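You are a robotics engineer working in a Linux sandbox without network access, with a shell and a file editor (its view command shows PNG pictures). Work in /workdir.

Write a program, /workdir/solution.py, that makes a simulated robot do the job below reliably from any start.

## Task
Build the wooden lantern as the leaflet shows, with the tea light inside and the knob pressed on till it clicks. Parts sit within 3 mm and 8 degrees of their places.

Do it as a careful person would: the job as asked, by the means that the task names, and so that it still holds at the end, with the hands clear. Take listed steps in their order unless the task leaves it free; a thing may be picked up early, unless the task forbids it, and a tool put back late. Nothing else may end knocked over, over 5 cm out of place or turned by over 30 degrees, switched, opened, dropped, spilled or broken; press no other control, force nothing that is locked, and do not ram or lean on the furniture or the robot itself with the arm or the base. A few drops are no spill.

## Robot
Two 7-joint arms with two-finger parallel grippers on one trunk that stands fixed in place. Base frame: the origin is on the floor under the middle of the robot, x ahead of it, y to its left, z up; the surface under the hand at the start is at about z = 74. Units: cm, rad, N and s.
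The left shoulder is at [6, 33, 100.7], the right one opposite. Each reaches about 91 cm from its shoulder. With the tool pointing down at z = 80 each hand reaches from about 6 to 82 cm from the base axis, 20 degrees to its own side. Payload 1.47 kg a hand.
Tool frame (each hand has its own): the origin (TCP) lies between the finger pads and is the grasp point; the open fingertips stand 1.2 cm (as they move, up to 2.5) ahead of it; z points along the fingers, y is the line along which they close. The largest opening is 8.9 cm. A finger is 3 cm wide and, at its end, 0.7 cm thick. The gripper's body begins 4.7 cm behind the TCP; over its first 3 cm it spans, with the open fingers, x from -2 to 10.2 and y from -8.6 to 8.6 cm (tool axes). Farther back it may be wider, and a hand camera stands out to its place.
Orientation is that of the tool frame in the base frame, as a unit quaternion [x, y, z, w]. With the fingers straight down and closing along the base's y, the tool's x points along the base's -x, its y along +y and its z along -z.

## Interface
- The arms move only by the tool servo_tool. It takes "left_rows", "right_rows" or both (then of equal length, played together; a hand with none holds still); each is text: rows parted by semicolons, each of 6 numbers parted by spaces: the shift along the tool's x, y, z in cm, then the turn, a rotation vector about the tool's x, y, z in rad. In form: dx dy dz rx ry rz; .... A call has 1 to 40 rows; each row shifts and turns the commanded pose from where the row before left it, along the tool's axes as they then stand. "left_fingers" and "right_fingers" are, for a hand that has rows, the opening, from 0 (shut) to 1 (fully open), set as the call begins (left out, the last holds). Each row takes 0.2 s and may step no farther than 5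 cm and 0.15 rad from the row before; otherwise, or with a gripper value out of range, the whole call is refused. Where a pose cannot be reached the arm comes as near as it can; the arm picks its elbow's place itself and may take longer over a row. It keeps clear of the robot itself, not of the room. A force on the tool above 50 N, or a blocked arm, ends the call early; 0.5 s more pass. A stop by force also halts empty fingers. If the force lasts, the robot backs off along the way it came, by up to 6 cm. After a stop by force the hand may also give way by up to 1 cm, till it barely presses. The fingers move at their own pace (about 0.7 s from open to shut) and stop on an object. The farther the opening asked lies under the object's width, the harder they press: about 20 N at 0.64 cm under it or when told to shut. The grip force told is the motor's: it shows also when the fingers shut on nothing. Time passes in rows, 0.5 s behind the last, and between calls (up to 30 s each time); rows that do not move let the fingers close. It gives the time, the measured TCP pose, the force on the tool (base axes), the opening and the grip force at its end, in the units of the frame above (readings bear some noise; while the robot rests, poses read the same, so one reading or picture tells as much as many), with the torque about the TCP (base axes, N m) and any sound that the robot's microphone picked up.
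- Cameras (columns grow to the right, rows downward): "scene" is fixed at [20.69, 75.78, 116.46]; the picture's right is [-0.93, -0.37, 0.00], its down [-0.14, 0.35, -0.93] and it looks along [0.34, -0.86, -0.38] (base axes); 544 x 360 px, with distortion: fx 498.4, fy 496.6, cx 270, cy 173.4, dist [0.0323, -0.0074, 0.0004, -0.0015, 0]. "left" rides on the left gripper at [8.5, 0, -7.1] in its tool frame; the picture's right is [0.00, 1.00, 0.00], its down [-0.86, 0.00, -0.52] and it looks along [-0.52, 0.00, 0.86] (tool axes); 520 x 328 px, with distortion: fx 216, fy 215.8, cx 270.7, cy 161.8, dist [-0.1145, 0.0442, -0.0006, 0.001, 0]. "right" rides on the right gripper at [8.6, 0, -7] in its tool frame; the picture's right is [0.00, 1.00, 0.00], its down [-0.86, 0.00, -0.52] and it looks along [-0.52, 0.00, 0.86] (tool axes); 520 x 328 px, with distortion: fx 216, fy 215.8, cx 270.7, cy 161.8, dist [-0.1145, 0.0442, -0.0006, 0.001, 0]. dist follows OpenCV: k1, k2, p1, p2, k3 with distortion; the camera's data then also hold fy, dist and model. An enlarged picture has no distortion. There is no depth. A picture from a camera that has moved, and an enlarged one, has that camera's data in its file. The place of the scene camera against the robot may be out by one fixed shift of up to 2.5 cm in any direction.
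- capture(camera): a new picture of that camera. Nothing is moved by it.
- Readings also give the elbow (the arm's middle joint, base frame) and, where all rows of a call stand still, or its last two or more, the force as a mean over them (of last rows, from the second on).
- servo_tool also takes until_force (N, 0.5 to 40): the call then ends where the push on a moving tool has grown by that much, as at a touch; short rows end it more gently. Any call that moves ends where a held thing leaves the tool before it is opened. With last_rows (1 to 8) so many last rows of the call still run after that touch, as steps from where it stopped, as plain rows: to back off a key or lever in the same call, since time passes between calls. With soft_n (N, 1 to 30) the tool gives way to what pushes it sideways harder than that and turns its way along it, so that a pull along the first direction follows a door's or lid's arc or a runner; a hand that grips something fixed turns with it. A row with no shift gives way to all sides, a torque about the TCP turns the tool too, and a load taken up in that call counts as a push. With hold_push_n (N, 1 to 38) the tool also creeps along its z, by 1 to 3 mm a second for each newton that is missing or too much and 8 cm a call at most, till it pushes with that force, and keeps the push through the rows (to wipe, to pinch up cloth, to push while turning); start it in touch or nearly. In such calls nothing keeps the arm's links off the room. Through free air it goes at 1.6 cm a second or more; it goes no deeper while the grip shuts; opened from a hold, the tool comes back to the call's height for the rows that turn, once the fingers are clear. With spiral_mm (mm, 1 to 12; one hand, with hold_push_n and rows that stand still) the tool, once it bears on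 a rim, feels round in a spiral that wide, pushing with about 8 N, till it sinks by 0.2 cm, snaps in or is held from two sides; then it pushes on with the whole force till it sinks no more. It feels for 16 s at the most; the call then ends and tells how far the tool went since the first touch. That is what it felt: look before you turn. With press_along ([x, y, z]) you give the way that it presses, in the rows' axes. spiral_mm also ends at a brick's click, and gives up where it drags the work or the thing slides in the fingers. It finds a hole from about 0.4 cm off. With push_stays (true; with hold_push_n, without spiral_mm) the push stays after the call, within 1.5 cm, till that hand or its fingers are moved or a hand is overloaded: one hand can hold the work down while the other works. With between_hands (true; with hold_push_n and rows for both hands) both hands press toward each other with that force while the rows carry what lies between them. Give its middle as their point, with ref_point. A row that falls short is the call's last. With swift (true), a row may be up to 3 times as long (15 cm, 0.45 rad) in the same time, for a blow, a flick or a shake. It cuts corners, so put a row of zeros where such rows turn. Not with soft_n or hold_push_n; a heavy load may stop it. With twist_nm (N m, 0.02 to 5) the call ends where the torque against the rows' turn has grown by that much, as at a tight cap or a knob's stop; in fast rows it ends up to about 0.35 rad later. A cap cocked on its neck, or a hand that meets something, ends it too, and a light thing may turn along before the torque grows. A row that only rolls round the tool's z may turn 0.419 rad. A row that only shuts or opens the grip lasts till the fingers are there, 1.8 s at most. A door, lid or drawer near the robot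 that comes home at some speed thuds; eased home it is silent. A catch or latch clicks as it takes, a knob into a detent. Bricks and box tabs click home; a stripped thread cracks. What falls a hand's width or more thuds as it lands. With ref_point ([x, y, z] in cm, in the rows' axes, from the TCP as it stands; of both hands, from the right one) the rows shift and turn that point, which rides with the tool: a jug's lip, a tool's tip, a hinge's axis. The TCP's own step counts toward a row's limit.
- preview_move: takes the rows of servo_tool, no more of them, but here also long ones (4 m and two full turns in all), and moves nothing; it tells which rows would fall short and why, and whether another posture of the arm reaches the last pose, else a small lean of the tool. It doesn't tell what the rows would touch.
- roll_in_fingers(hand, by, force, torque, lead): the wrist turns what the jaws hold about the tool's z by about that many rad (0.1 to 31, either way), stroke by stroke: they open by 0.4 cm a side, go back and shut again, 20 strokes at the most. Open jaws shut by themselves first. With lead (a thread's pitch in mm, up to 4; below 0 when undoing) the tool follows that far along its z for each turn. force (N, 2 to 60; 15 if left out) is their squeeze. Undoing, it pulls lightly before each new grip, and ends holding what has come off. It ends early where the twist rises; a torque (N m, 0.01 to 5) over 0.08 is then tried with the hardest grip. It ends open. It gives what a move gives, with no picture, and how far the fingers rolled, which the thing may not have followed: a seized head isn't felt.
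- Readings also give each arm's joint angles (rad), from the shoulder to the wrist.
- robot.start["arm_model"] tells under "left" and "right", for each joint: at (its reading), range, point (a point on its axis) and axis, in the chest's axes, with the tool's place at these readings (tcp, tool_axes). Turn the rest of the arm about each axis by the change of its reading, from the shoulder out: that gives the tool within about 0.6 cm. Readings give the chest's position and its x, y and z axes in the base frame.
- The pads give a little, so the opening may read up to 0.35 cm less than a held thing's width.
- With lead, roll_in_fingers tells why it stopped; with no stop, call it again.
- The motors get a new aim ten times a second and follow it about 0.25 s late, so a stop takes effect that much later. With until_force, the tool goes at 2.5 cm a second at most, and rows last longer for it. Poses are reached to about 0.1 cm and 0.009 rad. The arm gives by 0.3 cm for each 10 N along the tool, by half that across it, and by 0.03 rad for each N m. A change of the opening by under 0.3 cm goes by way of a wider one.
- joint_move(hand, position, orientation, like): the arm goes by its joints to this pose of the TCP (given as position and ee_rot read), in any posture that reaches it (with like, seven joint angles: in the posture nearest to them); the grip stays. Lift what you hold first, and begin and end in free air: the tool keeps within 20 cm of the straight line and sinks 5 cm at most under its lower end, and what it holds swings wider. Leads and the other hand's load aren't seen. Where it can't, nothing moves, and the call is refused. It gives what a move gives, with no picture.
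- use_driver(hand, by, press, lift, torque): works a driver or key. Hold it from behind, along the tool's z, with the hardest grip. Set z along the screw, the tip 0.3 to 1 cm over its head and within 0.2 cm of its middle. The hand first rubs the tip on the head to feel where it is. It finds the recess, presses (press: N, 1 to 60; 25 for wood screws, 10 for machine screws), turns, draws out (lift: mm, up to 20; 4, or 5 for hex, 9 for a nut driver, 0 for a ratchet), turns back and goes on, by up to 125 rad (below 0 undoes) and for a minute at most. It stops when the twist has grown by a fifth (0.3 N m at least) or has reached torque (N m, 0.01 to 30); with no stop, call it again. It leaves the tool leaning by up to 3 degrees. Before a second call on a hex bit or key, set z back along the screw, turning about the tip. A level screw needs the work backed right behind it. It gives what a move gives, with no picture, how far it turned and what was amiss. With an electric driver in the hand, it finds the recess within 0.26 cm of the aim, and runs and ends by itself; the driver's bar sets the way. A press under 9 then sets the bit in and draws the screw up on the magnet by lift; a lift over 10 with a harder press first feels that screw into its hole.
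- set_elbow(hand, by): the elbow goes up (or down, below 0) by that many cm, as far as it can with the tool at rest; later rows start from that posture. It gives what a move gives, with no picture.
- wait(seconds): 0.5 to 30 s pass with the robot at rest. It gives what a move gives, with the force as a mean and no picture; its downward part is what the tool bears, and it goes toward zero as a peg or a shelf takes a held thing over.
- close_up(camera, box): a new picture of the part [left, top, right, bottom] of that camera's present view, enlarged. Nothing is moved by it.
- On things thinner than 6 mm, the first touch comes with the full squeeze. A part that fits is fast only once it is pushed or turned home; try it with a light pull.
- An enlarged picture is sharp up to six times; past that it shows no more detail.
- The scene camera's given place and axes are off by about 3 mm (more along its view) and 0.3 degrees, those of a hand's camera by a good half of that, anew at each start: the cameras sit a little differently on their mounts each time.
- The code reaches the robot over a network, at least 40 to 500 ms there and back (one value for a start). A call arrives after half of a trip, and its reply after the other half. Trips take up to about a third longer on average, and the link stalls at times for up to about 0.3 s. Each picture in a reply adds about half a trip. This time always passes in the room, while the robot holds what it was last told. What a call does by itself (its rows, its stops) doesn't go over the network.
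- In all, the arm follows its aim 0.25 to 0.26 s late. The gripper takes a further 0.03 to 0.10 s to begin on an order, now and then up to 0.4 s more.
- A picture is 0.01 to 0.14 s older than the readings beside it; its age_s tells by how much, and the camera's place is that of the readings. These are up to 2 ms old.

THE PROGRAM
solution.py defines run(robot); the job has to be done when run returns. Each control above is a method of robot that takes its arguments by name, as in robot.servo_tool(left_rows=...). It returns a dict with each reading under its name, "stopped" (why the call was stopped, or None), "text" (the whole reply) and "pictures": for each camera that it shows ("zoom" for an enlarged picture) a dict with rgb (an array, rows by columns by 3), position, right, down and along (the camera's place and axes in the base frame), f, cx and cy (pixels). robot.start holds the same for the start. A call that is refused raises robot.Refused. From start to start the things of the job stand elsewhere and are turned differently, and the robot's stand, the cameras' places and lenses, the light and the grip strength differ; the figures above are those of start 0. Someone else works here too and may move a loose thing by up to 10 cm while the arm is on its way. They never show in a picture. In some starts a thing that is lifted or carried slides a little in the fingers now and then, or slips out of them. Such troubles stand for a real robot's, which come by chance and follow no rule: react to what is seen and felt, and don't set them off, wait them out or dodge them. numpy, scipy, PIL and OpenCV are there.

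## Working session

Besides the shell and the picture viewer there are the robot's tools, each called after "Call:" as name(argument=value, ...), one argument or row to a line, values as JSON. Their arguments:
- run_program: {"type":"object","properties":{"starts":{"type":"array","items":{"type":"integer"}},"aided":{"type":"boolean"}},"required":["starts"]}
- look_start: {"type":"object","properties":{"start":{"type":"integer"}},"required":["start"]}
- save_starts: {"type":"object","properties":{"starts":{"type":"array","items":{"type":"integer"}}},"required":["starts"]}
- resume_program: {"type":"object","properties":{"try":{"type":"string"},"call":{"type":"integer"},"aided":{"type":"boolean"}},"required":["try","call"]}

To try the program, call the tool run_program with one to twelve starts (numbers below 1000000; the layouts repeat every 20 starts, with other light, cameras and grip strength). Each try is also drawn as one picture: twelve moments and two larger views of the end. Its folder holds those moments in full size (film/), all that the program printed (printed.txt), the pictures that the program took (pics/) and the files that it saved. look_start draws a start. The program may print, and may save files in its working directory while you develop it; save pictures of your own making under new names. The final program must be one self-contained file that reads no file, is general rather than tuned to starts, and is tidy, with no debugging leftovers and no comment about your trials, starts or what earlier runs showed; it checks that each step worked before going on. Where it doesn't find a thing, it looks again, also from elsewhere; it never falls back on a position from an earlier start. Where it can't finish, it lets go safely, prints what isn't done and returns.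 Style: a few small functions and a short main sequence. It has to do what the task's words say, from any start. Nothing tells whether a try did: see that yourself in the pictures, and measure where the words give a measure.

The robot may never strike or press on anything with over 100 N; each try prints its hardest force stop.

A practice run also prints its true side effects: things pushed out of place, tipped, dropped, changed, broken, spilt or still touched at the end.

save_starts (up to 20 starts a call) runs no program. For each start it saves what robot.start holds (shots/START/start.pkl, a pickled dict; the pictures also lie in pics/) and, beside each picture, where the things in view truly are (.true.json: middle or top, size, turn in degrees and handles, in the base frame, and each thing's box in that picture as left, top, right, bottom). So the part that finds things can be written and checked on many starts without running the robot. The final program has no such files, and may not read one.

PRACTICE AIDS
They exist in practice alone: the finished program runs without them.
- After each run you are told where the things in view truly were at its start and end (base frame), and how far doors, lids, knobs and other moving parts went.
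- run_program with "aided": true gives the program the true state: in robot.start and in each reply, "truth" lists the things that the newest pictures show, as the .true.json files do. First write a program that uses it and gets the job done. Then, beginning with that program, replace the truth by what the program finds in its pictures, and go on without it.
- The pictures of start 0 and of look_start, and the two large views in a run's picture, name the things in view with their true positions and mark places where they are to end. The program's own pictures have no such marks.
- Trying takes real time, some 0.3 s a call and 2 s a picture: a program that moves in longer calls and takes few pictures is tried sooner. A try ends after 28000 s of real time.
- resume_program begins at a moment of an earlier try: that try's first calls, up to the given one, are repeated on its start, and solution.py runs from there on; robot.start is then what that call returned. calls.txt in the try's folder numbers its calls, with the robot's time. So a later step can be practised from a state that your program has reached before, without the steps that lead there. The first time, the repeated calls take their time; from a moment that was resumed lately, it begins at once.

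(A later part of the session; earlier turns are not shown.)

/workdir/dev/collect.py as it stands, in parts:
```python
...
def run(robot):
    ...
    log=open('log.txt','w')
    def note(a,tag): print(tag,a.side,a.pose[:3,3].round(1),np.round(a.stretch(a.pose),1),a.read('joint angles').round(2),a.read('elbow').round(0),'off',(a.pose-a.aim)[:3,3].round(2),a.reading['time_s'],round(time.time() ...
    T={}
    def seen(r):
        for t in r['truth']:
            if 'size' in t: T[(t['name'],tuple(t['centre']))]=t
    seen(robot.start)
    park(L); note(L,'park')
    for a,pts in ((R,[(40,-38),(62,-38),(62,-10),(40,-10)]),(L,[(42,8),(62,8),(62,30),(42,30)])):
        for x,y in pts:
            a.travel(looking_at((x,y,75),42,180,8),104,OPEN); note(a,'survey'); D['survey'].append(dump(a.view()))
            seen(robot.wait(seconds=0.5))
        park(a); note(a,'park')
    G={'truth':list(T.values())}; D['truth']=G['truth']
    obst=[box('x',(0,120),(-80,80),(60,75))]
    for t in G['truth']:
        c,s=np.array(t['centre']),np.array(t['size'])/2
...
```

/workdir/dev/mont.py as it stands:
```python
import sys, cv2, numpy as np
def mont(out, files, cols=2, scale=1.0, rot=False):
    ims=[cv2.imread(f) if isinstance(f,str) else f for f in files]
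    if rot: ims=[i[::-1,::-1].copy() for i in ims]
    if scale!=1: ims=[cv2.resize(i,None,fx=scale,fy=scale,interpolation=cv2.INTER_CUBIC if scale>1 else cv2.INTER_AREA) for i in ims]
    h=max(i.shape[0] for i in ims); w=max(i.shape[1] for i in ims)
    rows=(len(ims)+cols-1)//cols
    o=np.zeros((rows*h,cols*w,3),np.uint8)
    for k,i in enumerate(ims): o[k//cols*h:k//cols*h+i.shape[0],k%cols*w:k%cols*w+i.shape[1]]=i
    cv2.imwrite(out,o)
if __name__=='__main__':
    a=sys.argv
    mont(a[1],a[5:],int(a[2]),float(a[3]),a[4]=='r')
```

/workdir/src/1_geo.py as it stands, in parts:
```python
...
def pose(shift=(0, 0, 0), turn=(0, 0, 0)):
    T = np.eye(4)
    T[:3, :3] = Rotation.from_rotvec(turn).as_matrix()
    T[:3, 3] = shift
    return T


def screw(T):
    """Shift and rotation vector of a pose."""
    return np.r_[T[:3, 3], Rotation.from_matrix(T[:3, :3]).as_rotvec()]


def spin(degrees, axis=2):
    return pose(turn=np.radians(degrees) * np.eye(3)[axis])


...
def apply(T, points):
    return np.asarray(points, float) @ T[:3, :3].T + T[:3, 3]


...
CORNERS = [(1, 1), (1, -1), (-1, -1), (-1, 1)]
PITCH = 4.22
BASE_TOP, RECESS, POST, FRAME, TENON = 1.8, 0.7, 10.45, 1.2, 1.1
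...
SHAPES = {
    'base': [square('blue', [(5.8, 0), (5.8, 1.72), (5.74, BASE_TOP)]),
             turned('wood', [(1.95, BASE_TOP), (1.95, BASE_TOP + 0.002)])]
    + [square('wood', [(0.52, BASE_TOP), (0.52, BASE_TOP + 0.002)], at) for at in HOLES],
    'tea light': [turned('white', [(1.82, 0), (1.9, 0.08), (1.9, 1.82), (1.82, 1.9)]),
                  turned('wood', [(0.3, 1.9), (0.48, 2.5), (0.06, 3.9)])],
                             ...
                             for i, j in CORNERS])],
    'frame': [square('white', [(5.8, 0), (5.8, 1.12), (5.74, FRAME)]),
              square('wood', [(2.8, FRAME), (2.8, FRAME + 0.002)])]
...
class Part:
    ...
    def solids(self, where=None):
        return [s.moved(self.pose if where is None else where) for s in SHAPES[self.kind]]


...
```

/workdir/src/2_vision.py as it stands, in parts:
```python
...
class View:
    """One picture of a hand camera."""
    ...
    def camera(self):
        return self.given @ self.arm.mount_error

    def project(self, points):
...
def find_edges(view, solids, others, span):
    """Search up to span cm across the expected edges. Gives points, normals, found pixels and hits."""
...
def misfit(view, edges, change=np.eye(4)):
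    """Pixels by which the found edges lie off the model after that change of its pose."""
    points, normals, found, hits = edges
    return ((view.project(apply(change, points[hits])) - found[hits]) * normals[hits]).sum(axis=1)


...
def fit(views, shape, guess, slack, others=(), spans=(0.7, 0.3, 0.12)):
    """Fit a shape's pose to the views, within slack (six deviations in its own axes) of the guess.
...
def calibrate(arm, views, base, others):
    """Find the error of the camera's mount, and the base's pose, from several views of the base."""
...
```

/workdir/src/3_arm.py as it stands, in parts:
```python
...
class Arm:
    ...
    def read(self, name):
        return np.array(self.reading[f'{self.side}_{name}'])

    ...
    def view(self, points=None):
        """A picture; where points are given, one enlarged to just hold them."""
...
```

Call:
run_program(
  starts=[14],
  aided=true,
)

```text
start 14: the program ran to its end; ended at 149 s after 77 calls; force stops 0; side effects: none; picture: runs/007_start14/film.png
truly, at the start (base frame, cm): battery tea light middle [32.0, -4.1, 76.8], turned -140.0 degrees; lantern post middle [42.5, 18.0, 81.3], turned -90.0 degrees; lantern post middle [47.5, 18.0, 81.3], turned -90.0 degrees; lantern post middle [52.5, 18.0, 81.3], turned -90.0 degrees; lantern post middle [57.5, 18.0, 81.3], turned -90.0 degrees; lantern panel middle [44.0, 6.0, 80.1], turned -90.0 degrees; lantern panel middle [48.0, 6.0, 80.1], turned -90.0 degrees; lantern panel middle [52.0, 6.0, 80.1], turned -90.0 degrees; lantern panel middle [56.0, 6.0, 80.1], turned -90.0 degrees; lantern frame middle [53.5, -27.5, 75.5], turned -86.0 degrees; lantern roof middle [37.0, -25.3, 78.0], turned 18.0 degrees; lantern knob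 middle [66.1, -37.7, 75.3], turned 13.0 degrees; lantern base middle [50.0, -11.5, 75.8], turned -90.0 degrees; lantern project board middle [46.0, -11.5, 75.1], turned -90.0 degrees; lantern leaflet middle [77.2, -21.6, 87.3], turned -88.0 degrees; blue sock middle [69.9, 34.5, 74.4], its own corners (two of the hem, then the upper outer ends) [[55.8, 38.2, 74.5], [69.1, 27.9, 74.5], [85.1, 35.2, 74.6], [82.4, 40.2, 74.7]], the middle of its top edge [67.1, 35.0, 74.1], 100% lying open
truly, at the end (base frame, cm): battery tea light middle [32.0, -4.1, 76.8], turned -140.0 degrees; lantern post middle [42.5, 18.0, 81.3], turned -90.0 degrees; lantern post middle [47.5, 18.0, 81.3], turned -90.0 degrees; lantern post middle [52.5, 18.0, 81.3], turned -90.0 degrees; lantern post middle [57.5, 18.0, 81.3], turned -90.0 degrees; lantern panel middle [44.0, 6.0, 80.1], turned -90.0 degrees; lantern panel middle [48.0, 6.0, 80.1], turned -90.0 degrees; lantern panel middle [52.0, 6.0, 80.1], turned -90.0 degrees; lantern panel middle [56.0, 6.0, 80.1], turned -90.0 degrees; lantern frame middle [53.5, -27.5, 75.5], turned -86.0 degrees; lantern roof middle [37.0, -25.3, 78.0], turned 18.0 degrees; lantern knob middle [66.1, -37.7, 75.3], turned 13.0 degrees
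```

```bash
cd /workdir; cat runs/007_start14/log.txt | tr -d '[]' | tr -s ' ' | cut -c1-150; cat > dev/off.py <<'E'
import sys, pickle, glob, numpy as np, cv2, time
sys.path.insert(0,'/workdir/dev')
from mont import mont
for f in sorted(glob.glob('/workdir/src/[0-9]_*.py')): exec(compile(open(f).read(),f,'exec'))
np.set_printoptions(precision=3,suppress=True,linewidth=170)
class FakeArm:
    def __init__(s,side): s.side=side; s.mount_error=np.eye(4)
def mkview(d,arms):
    a=arms[d['side']]; a.pose,a.opening=d['tool'],d['opening']; return View(a,d['picture'])
def tpose(t,dz): return pose(np.array(t['centre'])-[0,0,dz])@spin(t['yaw'])
def draw(view,solids,others=(),span=0.1,k=1):
    im=np.ascontiguousarray(view.picture['rgb'][:,:,::-1]); im=cv2.resize(im,None,fx=k,fy=k)
    p,n,f,h=find_edges(view,solids,list(others),span); e=view.project(p)
    for a,b,c,m in zip(e,f,h,n):
        ok=c and abs((a-b)@m)<1+view.f/800
        cv2.circle(im,tuple(((a+.5)*k*16-8).astype(int)),16,(0,255,0) if ok else (0,255,255) if c else (0,0,255),-1,cv2.LINE_AA,4)
    return im
E
cat > dev/t1.py <<'E'
from off import *
D=pickle.load(open(sys.argv[1]+'/data.pkl','rb')); arms={s:FakeArm(s) for s in('left','right')}
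B=tpose([t for t in D['truth'] if 'base' in t['name']][0],0.9)
ims=[]
for side,a in arms.items():
    vs=[mkview(d,arms) for d in D['cal'] if d['side']==side]
    t=time.time(); W,q=calibrate(a,vs,Part('base',B),[]); e=screw(a.mount_error); s=screw(inv(B)@W)
    print(side,e[:3],np.degrees(e[3:]),'base',s[:3],np.degrees(s[3:]),q,time.time()-t)
    for v in vs:
        w,q=fit([v],SHAPES['base'],W,[1,1,1e-3,1e-4,1e-4,.1]); s=screw(inv(W)@w); E=find_edges(v,Part('base',W).solids(),[],0.1)
        print('  ',s[:2],np.degrees(s[5]).round(2),round(q,2),'mean px',misfit(v,E).mean().round(2),'mad',np.median(abs(misfit(v,E))).round(2),v.f)
    if side=='left': ims+=[draw(v,Part('base',W).solids()) for v in vs]
mont('/workdir/v/a.png',ims+[d['picture']['rgb'][:,:,::-1] for d in D['survey'][1:7:2]],3)
E
cd dev; python3 t1.py ../runs/007_start14
```

```text
park left 30. 41.9 112. 40.2 89.5 0.06 -0.76 -0.24 2.21 -0.17 1.68 -1.36 -10. 35. 126. off 0. -0.07 0.01 4.2 3
survey right 40.8 -38.1 106.7 31.9 171.5 0.38 -0.85 -0.41 2.51 -0.37 1.04 0.16 -10. -42. 124. off -0.01 -0.04 0.01 10.5 8
survey right 62.8 -38. 106.7 47.9 174.6 0.59 0. -0.69 1.89 0.05 0.85 -0.13 12. -33. 130. off -0.04 0.02 -0.01 14.0 12
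survey right 62.9 -9.9 106.8 52.4 157.1 0.88 0.2 -0.49 1.66 -0.08 0.93 0.45 15. -27. 128. off 0.06 0.1 0.02 17.9 17
survey right 40.8 -10. 106.7 37.4 146.1 1.01 -0.48 -0.25 2.3 -0.46 1.05 0.96 2. -41. 129. off -0.04 -0.02 -0.02 21.7 22
park right 30.1 -42. 111.9 40.2 89.4 1.11 -1.17 -0.6 2.14 -0.61 2.02 -0.67 -3. -57. 116. off 0.06 0.01 -0.07 26.2 27
survey left 42.8 8. 106.6 39.7 145.4 -0.22 -0.53 0.77 2.23 0.2 0.96 0.45 -5. 27. 128. off 0.01 -0.03 -0.05 29.5 29
survey left 62.8 8. 106.8 53.1 155.4 -0.33 0.33 0.96 1.6 -0.56 1.04 0.76 19. 33. 127. off 0.01 -0.03 0.03 33.0 34
survey left 62.9 29.9 106.8 47.9 176.8 -0.78 0. 0.85 1.89 -0.04 0.85 0.08 11. 33. 130. off 0.04 -0.05 0.05 36.5 38
survey left 42.9 30. 106.6 32.6 175.2 -0.58 -0.82 0.51 2.48 0.5 1.04 -0.32 -8. 21. 124. off 0.03 -0.01 -0.07 40.1 42
park left 30. 42. 112. 40.3 89.2 -0.36 -0.72 0. 2.21 0. 1.65 -1.58 -8. 27. 126. off -0.01 0.02 0.02 44.7 47
cal 90 40 -> 90 left 50. -15.6 92. 59.2 137.5 0.37 0.78 0.72 1.23 -0.48 1.26 -0.5 27. 21. 118. off 0.03 0. -0.04 49.1 52
cal 130 5 -> 130 left 57.8 -1.7 89.4 45.6 160.6 -0.06 0.43 0.66 1.98 -0.26 0.39 -0.16 22. 31. 126. off 0.01 0.01 -0.01 53.0 56
cal 180 40 -> 180 left 54. -11.4 92.1 58.9 136.8 0.47 0.7 0.44 1.26 -0.34 1.21 0.93 25. 21. 120. off -0.05 0.06 -0.02 56.2 61
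cal 230 5 -> 190 left 49.7 -24. 89.4 60.7 111.3 0.9 0.85 0.24 1.09 -0.68 1.13 1.49 21. 12. 116. off 0.04 -0.03 0. 58.5 63
cal 270 35 -> 270 left 49.9 -5.4 91.5 52. 49.4 0.52 0.4 0.22 1.69 -0.04 1.02 2.3 19. 24. 126. off -0.04 0.1 0.04 62.5 68
cal 180 0 -> 180 left 46.2 -11.4 88.2 45.4 122. 0.66 0.38 0.31 1.94 -0.9 0.71 1.6 17. 22. 126. off -0.14 0.07 -0.02 66.8 73
post left 41.3 18. 96.3 29. 154.6 0.45 -0.5 0.01 2.62 -0.21 0.73 0.6 -2. 37. 129. off -0.05 0.01 0. 69.9 77
post left 42.6 14.3 95.8 39.8 117.2 0.79 -0.16 -0.28 2.23 -0.12 1.11 -1. 7. 34. 130. off 0.03 -0.02 0.03 73.8 80
panel left 42.9 6. 95.1 35.7 140.5 0.68 -0.18 0.03 2.37 -0.33 0.72 0.93 6. 33. 130. off 0.01 0. 0.01 77.6 85
panel left 44. 2.3 94.7 46.5 129.1 0.77 0.12 -0.07 1.95 -0.04 1.12 -0.86 12. 27. 129. off 0.02 -0.02 0.06 81.5 89
cal 90 40 -> 270 right 49.9 -4.3 90.9 49.5 124.4 2.84 -0.59 -2. 1.78 -0.66 1.29 -0.52 25. -34. 124. off -0.04 0.01 0.01 89.0 99
cal 130 5 -> 230 right 39.2 -5.6 89.6 26.6 166.8 1.51 -0.37 -0.94 2.68 -0.58 0.27 0.2 10. -41. 129. off 0.09 -0.02 0.09 92.9 105
cal 180 40 -> 180 right 57.3 -11.4 90.9 54. 157.9 1.09 0.67 -0.97 1.55 0.58 1.38 0.02 19. -17. 122. off 0.05 0.04 -0.02 97.9 110
cal 230 5 -> 130 right 39.1 -17.4 89.4 29.8 95.5 2.5 0.87 -1.85 2.58 0.51 0.86 1.08 -8. -16. 121. off 0.02 -0. -0.04 102.5 116
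cal 270 35 -> 90 right 50. -17.4 91.4 41.5 71.5 1.74 0.51 -1.56 2.12 0.65 1.1 1.42 9. -18. 126. off 0.01 0.01 -0.04 106.6 120
cal 180 0 -> 180 right 46.5 -11.4 88.3 28.6 142.2 2.4 0.41 -1.75 2.63 0.32 0.16 0.42 2. -22. 128. off 0.04 0.04 0.03 110.9 125
tea l right 30.9 -4.1 88.9 27.7 124. 2.9 0.84 -1.9 2.62 0.77 0.78 0.41 -13. -23. 122. off -0. 0. 0.07 113.5 128
tea l right 32. -0.4 88.5 37.7 142. 2.52 0.34 -1.66 2.3 0.36 0.96 -0.94 1. -23. 129. off 0.02 0.02 0.11 118.0 133
frame right 52.3 -27.6 87.5 32.3 172.3 1.87 0.25 -1.7 2.49 0.49 0.4 -0.23 9. -25. 129. off -0.03 -0.1 -0.03 122.7 138
frame right 53.5 -23.9 86.9 42.6 101.9 2.35 -0.36 -2.07 2.09 -0.47 0.95 -1.02 18. -39. 127. off 0.03 -0.06 -0.04 127.2 144
roof right 38.4 -25.3 90. 26.1 166. 2.35 0.85 -2.15 2.67 0.81 1.04 -0.38 -5. -16. 122. off 0.02 -0.01 0. 131.5 148
roof right 37. -21.6 89.5 29.5 111.3 2.64 0.55 -2.28 2.6 0.41 0.98 -1.53 -2. -24. 128. off -0.01 -0. 0.01 135.8 153
knob right 62.6 -37.7 86.7 37.6 173.5 2.46 -0.28 -2.61 2.29 -0.49 0.08 0.27 17. -39. 128. off 0.04 0.03 -0.06 140.2 157
knob right 62. -32.6 91. 49.5 50.7 2.27 -0.58 -2.05 1.78 -0.64 1.12 -1.84 21. -44. 124. off 0.06 0.03 0.04 145.7 164
left [ 0.245 -0.043 -0.492] [-0.284  0.057  0.098] base [-0.128  0.061 -0.023] [ 0.076  0.09  -0.056] 0.8768328445747801 0.5377240180969238
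   [0.    0.011] -0.01 0.93 mean px 0.08 mad 0.55 626.1
   [ 0.022 -0.031] 0.03 0.94 mean px -0.04 mad 0.49 394.4
   [ 0.016 -0.005] -0.04 0.92 mean px -0.08 mad 0.53 628.9
   [-0.042 -0.009] -0.04 0.94 mean px 0.0 mad 0.52 465.2
   [0.006 0.019] 0.02 0.89 mean px 0.07 mad 0.69 656.8
   [-0.005  0.   ] 0.02 0.94 mean px -0.08 mad 0.45 516.2
right [-0.07  -0.231 -0.351] [-0.135  0.012  0.116] base [0.036 0.008 0.011] [ 0.06  -0.025  0.023] 0.7950819672131147 0.5380403995513916
   [-0.    -0.002] 0.01 0.87 mean px 0.12 mad 0.69 670.8
   [0.008 0.015] -0.01 0.82 mean px 0.1 mad 0.43 396.2
   [ 0.006 -0.02 ] 0.05 0.89 mean px -0.21 mad 0.46 676.8
   [-0.048  0.032] -0.06 0.86 mean px 0.21 mad 0.86 392.6
   [ 0.005 -0.011] -0.02 0.92 mean px -0.01 mad 0.6 650.3
   [0.003 0.004] -0.04 0.95 mean px -0.1 mad 0.4 516.2
```

View /workdir/v/a.png

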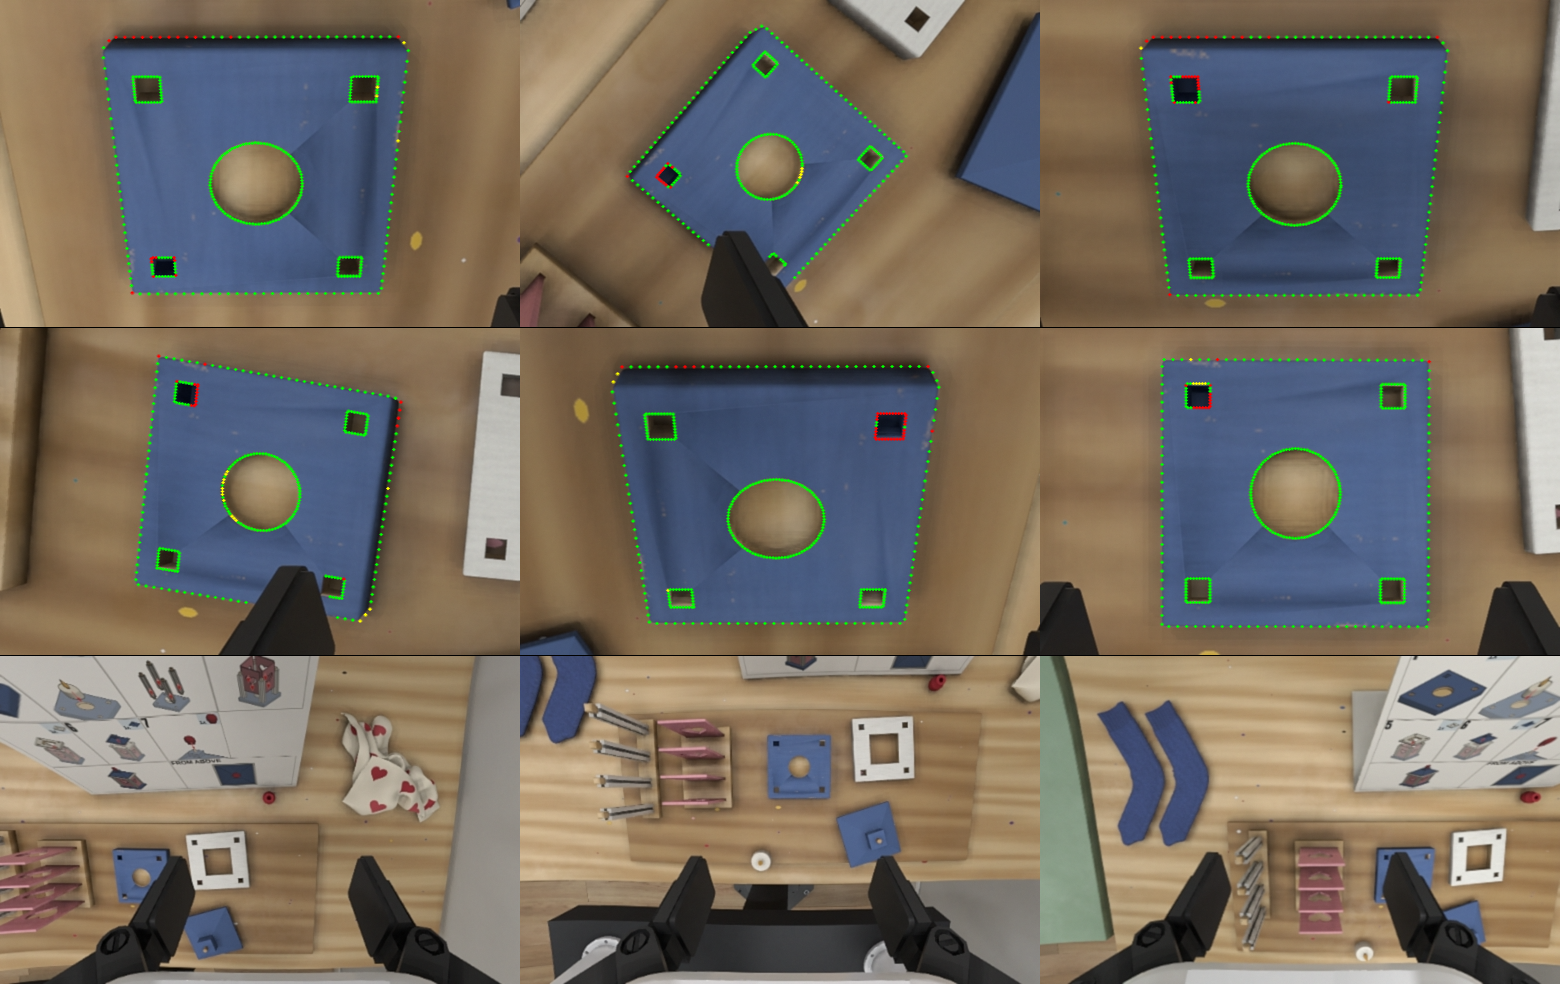

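```bash
cd /workdir; sed -i 's/((R,\[(40,-38),(62,-38),(62,-10),(40,-10)\]),(L,\[(42,8),(62,8),(62,30),(42,30)\]))/((R,[(55,-38),(42,-10)]),(L,[(56,4),(42,28)]))/' dev/collect.py; cat src/[1-3]_*.py dev/collect.py > solution.py
```

```text
(no output)
```

Call:
run_program(
  starts=[1,16,8,10],
  aided=true,
)

```text
start 1: the program ran to its end; ended at 135 s after 65 calls; force stops 0; side effects: none; picture: runs/008_start1/film.png
truly, at the start (base frame, cm): battery tea light middle [40.6, 16.4, 76.8], turned 54.0 degrees; lantern post middle [47.5, 28.0, 81.3], turned -90.0 degrees; lantern post middle [52.5, 28.0, 81.3], turned -90.0 degrees; lantern post middle [57.5, 28.0, 81.3], turned -90.0 degrees; lantern post middle [62.5, 28.0, 81.3], turned -90.0 degrees; lantern panel middle [49.0, 16.0, 80.1], turned -90.0 degrees; lantern panel middle [53.0, 16.0, 80.1], turned -90.0 degrees; lantern panel middle [57.0, 16.0, 80.1], turned -90.0 degrees; lantern panel middle [61.0, 16.0, 80.1], turned -90.0 degrees; lantern frame middle [58.5, -17.5, 75.5], turned -86.0 degrees; lantern roof middle [45.8, -38.4, 77.9], turned -63.0 degrees; lantern knob middle [38.1, -23.1, 76.2], turned -88.0 degrees; lantern base middle [55.0, -1.5, 75.8], turned -90.0 degrees; lantern project board middle [51.0, -1.5, 75.1], turned -90.0 degrees
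truly, at the end (base frame, cm): battery tea light middle [40.6, 16.4, 76.8], turned 54.0 degrees; lantern post middle [47.5, 28.0, 81.3], turned -90.0 degrees; lantern post middle [52.5, 28.0, 81.3], turned -90.0 degrees; lantern post middle [57.5, 28.0, 81.3], turned -90.0 degrees; lantern post middle [62.5, 28.0, 81.3], turned -90.0 degrees; lantern panel middle [49.0, 16.0, 80.1], turned -90.0 degrees; lantern panel middle [53.0, 16.0, 80.1], turned -90.0 degrees; lantern panel middle [57.0, 16.0, 80.1], turned -90.0 degrees; lantern panel middle [61.0, 16.0, 80.1], turned -90.0 degrees; lantern frame middle [58.5, -17.5, 75.5], turned -86.0 degrees; lantern roof middle [45.8, -38.4, 77.9], turned -63.0 degrees; lantern knob middle [38.1, -23.1, 76.2], turned -88.0 degrees

start 16: the program ran to its end; ended at 157 s after 65 calls; force stops 0; side effects: none; picture: runs/008_start16/film.png
truly, at the start (base frame, cm): battery tea light middle [62.3, 0.4, 76.5], turned -104.0 degrees; lantern post middle [42.5, 28.0, 81.3], turned -90.0 degrees; lantern post middle [47.5, 28.0, 81.3], turned -90.0 degrees; lantern post middle [52.5, 28.0, 81.3], turned -90.0 degrees; lantern post middle [57.5, 28.0, 81.3], turned -90.0 degrees; lantern panel middle [44.0, 16.0, 80.1], turned -90.0 degrees; lantern panel middle [48.0, 16.0, 80.1], turned -90.0 degrees; lantern panel middle [52.0, 16.0, 80.1], turned -90.0 degrees; lantern panel middle [56.0, 16.0, 80.1], turned -90.0 degrees; lantern frame middle [56.7, -20.1, 75.5], turned 10.0 degrees; lantern roof middle [38.6, -35.2, 78.0], turned 91.0 degrees; lantern knob middle [50.5, -31.2, 76.2], turned 46.0 degrees; lantern base middle [50.0, -1.5, 75.8], turned -90.0 degrees; lantern project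 board middle [46.0, -1.5, 75.1], turned -90.0 degrees; lantern leaflet middle [77.1, -3.1, 87.3], turned -92.0 degrees
truly, at the end (base frame, cm): battery tea light middle [62.3, 0.4, 76.5], turned -104.0 degrees; lantern post middle [42.5, 28.0, 81.3], turned -90.0 degrees; lantern post middle [47.5, 28.0, 81.3], turned -90.0 degrees; lantern post middle [52.5, 28.0, 81.3], turned -90.0 degrees; lantern post middle [57.5, 28.0, 81.3], turned -90.0 degrees; lantern panel middle [44.0, 16.0, 80.1], turned -90.0 degrees; lantern panel middle [48.0, 16.0, 80.1], turned -90.0 degrees; lantern panel middle [52.0, 16.0, 80.1], turned -90.0 degrees; lantern panel middle [56.0, 16.0, 80.1], turned -90.0 degrees; lantern frame middle [56.7, -20.1, 75.5], turned 10.0 degrees; lantern roof middle [38.6, -35.2, 78.0], turned 91.0 degrees; lantern knob middle [50.5, -31.2, 76.2], turned 46.0 degrees

start 8: the program ran to its end; ended at 156 s after 65 calls; force stops 0; side effects: none; picture: runs/008_start8/film.png
truly, at the start (base frame, cm): battery tea light middle [65.8, -16.7, 76.8], turned 56.0 degrees; lantern post middle [47.5, 13.0, 81.3], turned -90.0 degrees; lantern post middle [52.5, 13.0, 81.3], turned -90.0 degrees; lantern post middle [57.5, 13.0, 81.3], turned -90.0 degrees; lantern post middle [62.5, 13.0, 81.3], turned -90.0 degrees; lantern panel middle [49.0, 1.0, 80.1], turned -90.0 degrees; lantern panel middle [53.0, 1.0, 80.1], turned -90.0 degrees; lantern panel middle [57.0, 1.0, 80.1], turned -90.0 degrees; lantern panel middle [61.0, 1.0, 80.1], turned -90.0 degrees; lantern frame middle [38.0, -19.1, 75.5], turned -85.0 degrees; lantern roof middle [52.9, -51.4, 78.0], turned 158.0 degrees; lantern knob middle [77.6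, -51.0, 75.3], turned 36.0 degrees; lantern base middle [55.0, -16.5, 75.8], turned -90.0 degrees; lantern project board middle [51.0, -16.5, 75.1], turned -90.0 degrees
truly, at the end (base frame, cm): battery tea light middle [65.8, -16.7, 76.8], turned 56.0 degrees; lantern post middle [47.5, 13.0, 81.3], turned -90.0 degrees; lantern post middle [52.5, 13.0, 81.3], turned -90.0 degrees; lantern post middle [57.5, 13.0, 81.3], turned -90.0 degrees; lantern post middle [62.5, 13.0, 81.3], turned -90.0 degrees; lantern panel middle [49.0, 1.0, 80.1], turned -90.0 degrees; lantern panel middle [53.0, 1.0, 80.1], turned -90.0 degrees; lantern panel middle [57.0, 1.0, 80.1], turned -90.0 degrees; lantern panel middle [61.0, 1.0, 80.1], turned -90.0 degrees; lantern frame middle [38.0, -19.1, 75.5], turned -85.0 degrees; lantern roof middle [52.9, -51.4, 78.0], turned 158.0 degrees; lantern knob middle [77.6, -51.0, 75.3], turned 36.0 degrees

start 10: the program ran to its end; ended at 138 s after 65 calls; force stops 0; side effects: none; picture: runs/008_start10/film.png
truly, at the start (base frame, cm): battery tea light middle [49.9, -9.1, 76.8], turned 12.0 degrees; lantern post middle [57.5, 33.0, 81.3], turned -90.0 degrees; lantern post middle [62.5, 33.0, 81.3], turned -90.0 degrees; lantern post middle [67.5, 33.0, 81.3], turned -90.0 degrees; lantern post middle [72.5, 33.0, 81.3], turned -90.0 degrees; lantern panel middle [59.0, 21.0, 80.1], turned -90.0 degrees; lantern panel middle [63.0, 21.0, 80.1], turned -90.0 degrees; lantern panel middle [67.0, 21.0, 80.1], turned -90.0 degrees; lantern panel middle [71.0, 21.0, 80.1], turned -90.0 degrees; lantern frame middle [68.5, -12.5, 75.5], turned -86.0 degrees; lantern roof middle [53.3, -30.2, 78.0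], turned -53.0 degrees; lantern knob middle [75.7, 0.5, 76.2], turned -128.0 degrees; lantern base middle [65.0, 3.5, 75.8], turned -90.0 degrees; lantern project board middle [61.0, 3.5, 75.1], turned -90.0 degrees
truly, at the end (base frame, cm): battery tea light middle [49.9, -9.1, 76.8], turned 12.0 degrees; lantern post middle [57.5, 33.0, 81.3], turned -90.0 degrees; lantern post middle [62.5, 33.0, 81.3], turned -90.0 degrees; lantern post middle [67.5, 33.0, 81.3], turned -90.0 degrees; lantern post middle [72.5, 33.0, 81.3], turned -90.0 degrees; lantern panel middle [59.0, 21.0, 80.1], turned -90.0 degrees; lantern panel middle [63.0, 21.0, 80.1], turned -90.0 degrees; lantern panel middle [67.0, 21.0, 80.1], turned -90.0 degrees; lantern panel middle [71.0, 21.0, 80.1], turned -90.0 degrees; lantern frame middle [68.5, -12.5, 75.5], turned -86.0 degrees; lantern roof middle [53.3, -30.2, 78.0], turned -53.0 degrees; lantern knob middle [75.7, 0.5, 76.2], turned -128.0 degrees
```

```bash
cd /workdir; ls runs; tail -qn1 runs/*/log.txt | tail -4 | rev | cut -c1-12 | rev
```

```text
002_start0
003_start0
004_start0
005_start0
007_start14
008_start1
008_start10
008_start16
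008_start8bash: rev: command not found
bash: rev: command not found
```

```bash
cd /workdir/dev; cat > t2.py <<'E'
from off import *
def ringfit(vs,a,W):
    # per-feature mean residual in cm
    out={}
    S=Part('base',W).solids()
    for v in vs:
        p,n,f,h=find_edges(v,S,[],0.12); r=-misfit(v,(p,n,f,h))*norm(p[h]-v.camera[:3,3],axis=1)/v.f; l=apply(inv(W),p[h]); m=abs(l[:,:2]).max(1); rr=norm(l[:,:2],axis=1)
        for k,sel in dict(top=(m>5.5)&(l[:,2]>1),foot=(m>5.5)&(l[:,2]<1),rec=rr<2.2,hout=(m<5)&(m>4.73),hin=(rr>4)&(m<4.7)&(abs(l[:,:2]).min(1)<3.71)).items(): out.setdefault(k,[]).extend(r[sel])
    return {k:round(float(np.median(x)),3) for k,x in out.items() if len(x)}
for d in sys.argv[1:]:
  D=pickle.load(open(d+'/data.pkl','rb')); arms={s:FakeArm(s) for s in('left','right')}
  B=tpose([t for t in D['truth'] if 'base' in t['name']][0],0.9)
  for side,a in arms.items():
    row=[]
    for k in (0.985,1,1.015):
        vs=[mkview(dict(d,picture=dict(d['picture'],f=d['picture']['f']*k)),arms) for d in D['cal'] if d['side']==side]
        W,q=calibrate(a,vs,Part('base',B),[]); e=screw(a.mount_error); s=screw(inv(B)@W)
        row.append(np.mean(np.minimum(abs(np.concatenate([misfit(v,find_edges(v,Part('base',W).solids(),[],0.1)) for v in vs])),1.5)))
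        if k==1: print(d[-7:],side,e[:3],np.degrees(e[3:]),'base',s[:3],np.degrees(s[3:]),round(q,2),ringfit(vs,a,W),end=' ')
    print(np.array(row))
E
python3 t2.py ../runs/00[78]_*
```

```text
start14 left [ 0.245 -0.043 -0.492] [-0.284  0.057  0.098] base [-0.128  0.061 -0.023] [ 0.076  0.09  -0.056] 0.88 {'top': -0.017, 'foot': -0.055, 'rec': 0.037, 'hout': -0.007, 'hin': 0.004} [0.586 0.6   0.624]
start14 right [-0.07  -0.231 -0.351] [-0.135  0.012  0.116] base [0.036 0.008 0.011] [ 0.06  -0.025  0.023] 0.8 {'top': -0.014, 'foot': -0.062, 'rec': 0.038, 'hout': -0.005, 'hin': 0.001} [0.62  0.626 0.643]
_start1 left [-0.178  0.018 -0.086] [-0.194 -0.036  0.174] base [-0.014  0.13  -0.024] [-0.029 -0.007  0.023] 0.77 {'top': -0.014, 'foot': -0.048, 'rec': 0.037, 'hout': -0.005, 'hin': 0.006} [0.57  0.567 0.584]
_start1 right [ 0.246 -0.113  0.079] [-0.288  0.055  0.098] base [-0.058 -0.059  0.011] [ 0.055  0.111 -0.051] 0.84 {'top': -0.017, 'foot': -0.056, 'rec': 0.037, 'hout': -0.007, 'hin': 0.006} [0.613 0.614 0.613]
start10 left [-0.034 -0.042 -0.239] [-0.187 -0.019  0.102] base [-0.055  0.132 -0.081] [-0.1    0.121 -0.07 ] 0.85 {'top': -0.019, 'foot': -0.041, 'rec': 0.038, 'hout': 0.001, 'hin': 0.002} [0.574 0.576 0.596]
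start10 right [ 0.034 -0.259 -0.184] [-0.04  -0.064  0.12 ] base [ 0.007 -0.055 -0.114] [-0.105 -0.04  -0.076] 0.83 {'top': -0.008, 'foot': -0.028, 'rec': 0.038, 'hout': -0.01, 'hin': -0.005} [0.576 0.592 0.619]
start16 left [-0.123  0.099 -0.164] [-0.143  0.195 -0.086] base [0.069 0.109 0.   ] [-0.111 -0.092  0.139] 0.76 {'top': -0.023, 'foot': -0.064, 'rec': 0.034, 'hout': -0.007, 'hin': 0.002} [0.653 0.643 0.644]
start16 right [ 0.208 -0.067  0.16 ] [-0.12   0.005  0.159] base [ 0.008 -0.085 -0.013] [ 0.013 -0.051 -0.02 ] 0.81 {'top': -0.015, 'foot': -0.052, 'rec': 0.035, 'hout': -0.002, 'hin': 0.002} [0.61  0.609 0.618]
_start8 left [ 0.066 -0.103 -0.27 ] [-0.164  0.241  0.252] base [ 0.087  0.09  -0.105] [-0.247  0.075 -0.035] 0.76 {'top': -0.019, 'foot': -0.044, 'rec': 0.037, 'hout': -0.012, 'hin': 0.004} [0.651 0.668 0.684]
_start8 right [-0.025 -0.138 -0.139] [-0.241  0.085  0.211] base [-0.054 -0.062  0.022] [ 0.113 -0.014 -0.018] 0.8 {'top': -0.012, 'foot': -0.048, 'rec': 0.041, 'hout': -0.014, 'hin': 0.004} [0.65  0.667 0.691]
```

```bash
cd /workdir; python3 - <<'E'
import re
s=open('src/1_geo.py').read()
s=s.replace("PITCH = 4.22","PITCH = 4.2").replace("[(5.8, 0), (5.8, 1.72), (5.74, BASE_TOP)]","[(5.7, 0), (5.8, 0.12), (5.8, 1.72), (5.72, BASE_TOP)]").replace("(1.95, BASE_TOP), (1.95,","(1.99, BASE_TOP), (1.99,")
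s=s.replace("[(5.8, 0), (5.8, 1.12), (5.74, FRAME)]","[(5.7, 0), (5.8, 0.12), (5.8, 1.12), (5.72, FRAME)]")
open('src/1_geo.py','w').write(s)
E
cd dev; python3 t2.py ../runs/008_start1*; cat > t3.py <<'E'
from off import *
ims=[]
for d in sys.argv[1:]:
  D=pickle.load(open(d+'/data.pkl','rb')); arms={s:FakeArm(s) for s in('left','right')}
  B=tpose([t for t in D['truth'] if 'base' in t['name']][0],0.9); off={}
  for side,a in arms.items():
    W,q=calibrate(a,[mkview(x,arms) for x in D['cal'] if x['side']==side],Part('base',B),[]); off[side]=W[:3,3]-B[:3,3]
  mid={'post':5.2,'panel':5.2,'tea light':1.95,'frame':.6,'roof':3.1,'knob':1.3}
  kind=lambda t:[k for k in mid if k in t['name']]
  for t,vs in D['looks']:
    k=kind(t)[0]; vs=[mkview(x,arms) for x in vs]; G=tpose(t,mid[k])
    if t['tilt']>90: G=G@pose((0,0,2.6))@spin(180,0)
    others=[s for u in D['truth'] if kind(u) and u is not t and u['centre']!=t['centre'] for s in Part(kind(u)[0],tpose(u,mid[kind(u)[0]])).solids()]
    t0=time.time()
    W,q=fit(vs,SHAPES[k],G,[1,1,1,.3,.3,.2 if k not in('knob','tea light') else 1e-3],others,(1.2,.7,.3,.12,.1))
    r=np.concatenate([misfit(v,find_edges(v,Part(k,W).solids(),others,.1))*22/v.f for v in vs])
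    print(d[-7:],k,'c-true',apply(W,(0,0,mid[k]))-t['centre']-off[vs[0].arm.side],'z',(W[2,3]-off[vs[0].arm.side][2]).round(2),'rot',np.degrees(screw(inv(G)@W)[3:]).round(1),'tilt',t['tilt'],'q',round(q,2),'bias cm',-np.median(r).round(3),'mad',np.median(abs(r)).round(3),round(time.time()-t0,1))
    if d==sys.argv[1]: ims+=[draw(v,Part(k,W).solids(),others) for v in vs]
mont('/workdir/v/a.png',ims,3)
E
python3 t3.py ../runs/008_start16 ../runs/008_start1 ../runs/007* ../runs/008_start8
```

```text
_start1 left [-0.165  0.03  -0.069] [-0.152 -0.056  0.156] base [-0.007  0.135 -0.026] [-0.031  0.09   0.036] 0.86 {'top': -0.018, 'foot': -0.021, 'rec': -0.002, 'hin': -0.007} [0.383 0.391 0.411]
_start1 right [ 0.255 -0.068  0.094] [-0.191  0.042  0.096] base [-0.057 -0.065  0.009] [ 0.08   0.121 -0.035] 0.86 {'top': -0.017, 'foot': -0.018, 'rec': -0.001, 'hin': -0.009} [0.4   0.409 0.428]
start10 left [-0.033 -0.035 -0.191] [-0.151 -0.012  0.101] base [-0.048  0.135 -0.107] [-0.083  0.06  -0.072] 0.9 {'top': -0.023, 'foot': -0.015, 'rec': -0.002, 'hin': -0.013} [0.406 0.411 0.424]
start10 right [ 0.033 -0.227 -0.157] [ 0.027 -0.061  0.139] base [ 0.011 -0.058 -0.127] [-0.091  0.032 -0.104] 0.85 {'top': -0.01, 'foot': -0.017, 'rec': -0.002, 'hin': -0.017} [0.408 0.428 0.46 ]
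start16 left [-0.122  0.115 -0.146] [-0.1    0.195 -0.094] base [ 0.072  0.108 -0.009] [-0.136 -0.047  0.118] 0.82 {'top': -0.022, 'foot': -0.037, 'rec': -0.005, 'hin': -0.014} [0.478 0.484 0.503]
start16 right [ 0.212 -0.051  0.169] [-0.107 -0.002  0.154] base [ 0.008 -0.099 -0.003] [-0.01  -0.075 -0.004] 0.79 {'top': -0.017, 'foot': -0.053, 'rec': -0.005, 'hin': -0.016} [0.499 0.503 0.512]
start16 post c-true [-0.003  0.013  0.009] z 76.11 rot [-0.1 -0.   0.1] tilt 0 q 0.94 bias cm -0.003 mad 0.006 0.3
start16 panel c-true [-0.084 -0.004  0.103] z 75.0 rot [-1.1 -0.4  0.2] tilt 0 q 0.8 bias cm -0.006 mad 0.009 0.2
start16 tea light c-true [-0.035 -0.018  0.021] z 74.73 rot [-22.5  -5.3  -0. ] tilt 23 q 0.89 bias cm -0.0 mad 0.011 0.2
start16 frame c-true [0.026 0.028 0.001] z 74.9 rot [-0.   0.2  0.2] tilt 0 q 0.84 bias cm -0.006 mad 0.009 0.2
start16 roof c-true [ 0.012 -0.064  0.094] z 74.99 rot [ 0.  -0.9 -0.5] tilt 0 q 0.89 bias cm -0.008 mad 0.019 0.3
start16 knob c-true [ 0.028 -0.022 -0.016] z 74.88 rot [ 0.1  0.5 -0. ] tilt 0 q 1.0 bias cm -0.0 mad 0.006 0.1
_start1 post c-true [-0.006 -0.001  0.064] z 76.16 rot [-0.1  0.1  0.2] tilt 0 q 0.96 bias cm -0.008 mad 0.009 0.3
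_start1 panel c-true [-0.069 -0.028  0.069] z 74.97 rot [-1.  -0.4  0.1] tilt 0 q 0.76 bias cm -0.005 mad 0.009 0.2
_start1 tea light c-true [-0.01  -0.063  0.003] z 74.85 rot [0.8 0.7 0. ] tilt 0 q 0.94 bias cm -0.002 mad 0.01 0.2
_start1 frame c-true [0.012 0.004 0.001] z 74.9 rot [ 0.   0.1 -0. ] tilt 0 q 0.88 bias cm 0.0 mad 0.008 0.2
_start1 roof c-true [-0.001 -0.047 -0.04 ] z 74.84 rot [ 5.9 12.  -0.8] tilt 13 q 0.87 bias cm 0.004 mad 0.018 0.2
_start1 knob c-true [ 0.018 -0.043  0.008] z 74.91 rot [0.5 0.2 0. ] tilt 0 q 1.0 bias cm 0.002 mad 0.01 0.2
start14 post c-true [ 0.    -0.     0.028] z 76.13 rot [ 0.   0.1 -0.1] tilt 0 q 0.9 bias cm -0.004 mad 0.006 0.3
start14 panel c-true [-0.079  0.047 -0.028] z 74.87 rot [-0.9  0.5 -0.1] tilt 0 q 0.55 bias cm -0.003 mad 0.008 0.2
start14 tea light c-true [-0.023  0.018  0.064] z 74.91 rot [-0.6 -0.3  0. ] tilt 0 q 1.0 bias cm -0.002 mad 0.007 0.2
start14 frame c-true [-0.019  0.026 -0.033] z 74.87 rot [-0.1 -0.1 -0. ] tilt 0 q 0.86 bias cm 0.002 mad 0.017 0.3
start14 roof c-true [-0.01  -0.008  0.06 ] z 74.96 rot [ 0.4 -0.1 -0.1] tilt 0 q 0.98 bias cm -0.005 mad 0.012 0.2
start14 knob c-true [-0.009  0.048  0.03 ] z 76.63 rot [-0.4  0.1  0. ] tilt 180 q 0.96 bias cm 0.006 mad 0.009 0.2
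_start8 post c-true [-0.016  0.025  0.012] z 76.11 rot [-0.2  0.  -0.1] tilt 0 q 0.96 bias cm -0.004 mad 0.006 0.3
_start8 panel c-true [-0.093  0.042 -0.072] z 74.83 rot [-1.1  0.5 -0.1] tilt 0 q 0.78 bias cm -0.004 mad 0.011 0.2
_start8 tea light c-true [-0.013  0.022  0.146] z 75.0 rot [ 0.2 -0.2 -0. ] tilt 0 q 0.94 bias cm -0.003 mad 0.011 0.2
_start8 frame c-true [-0.006  0.007  0.024] z 74.92 rot [ 0.2 -0.   0.1] tilt 0 q 0.82 bias cm -0.001 mad 0.008 0.2
_start8 roof c-true [0.004 0.03  0.076] z 74.98 rot [0.  0.  0.1] tilt 0 q 0.76 bias cm 0.001 mad 0.012 0.2
_start8 knob c-true [-0.075 -0.017  0.003] z 74.0 rot [-0.8 -0.4 -0. ] tilt 0 q 1.0 bias cm 0.002 mad 0.008 0.2
```

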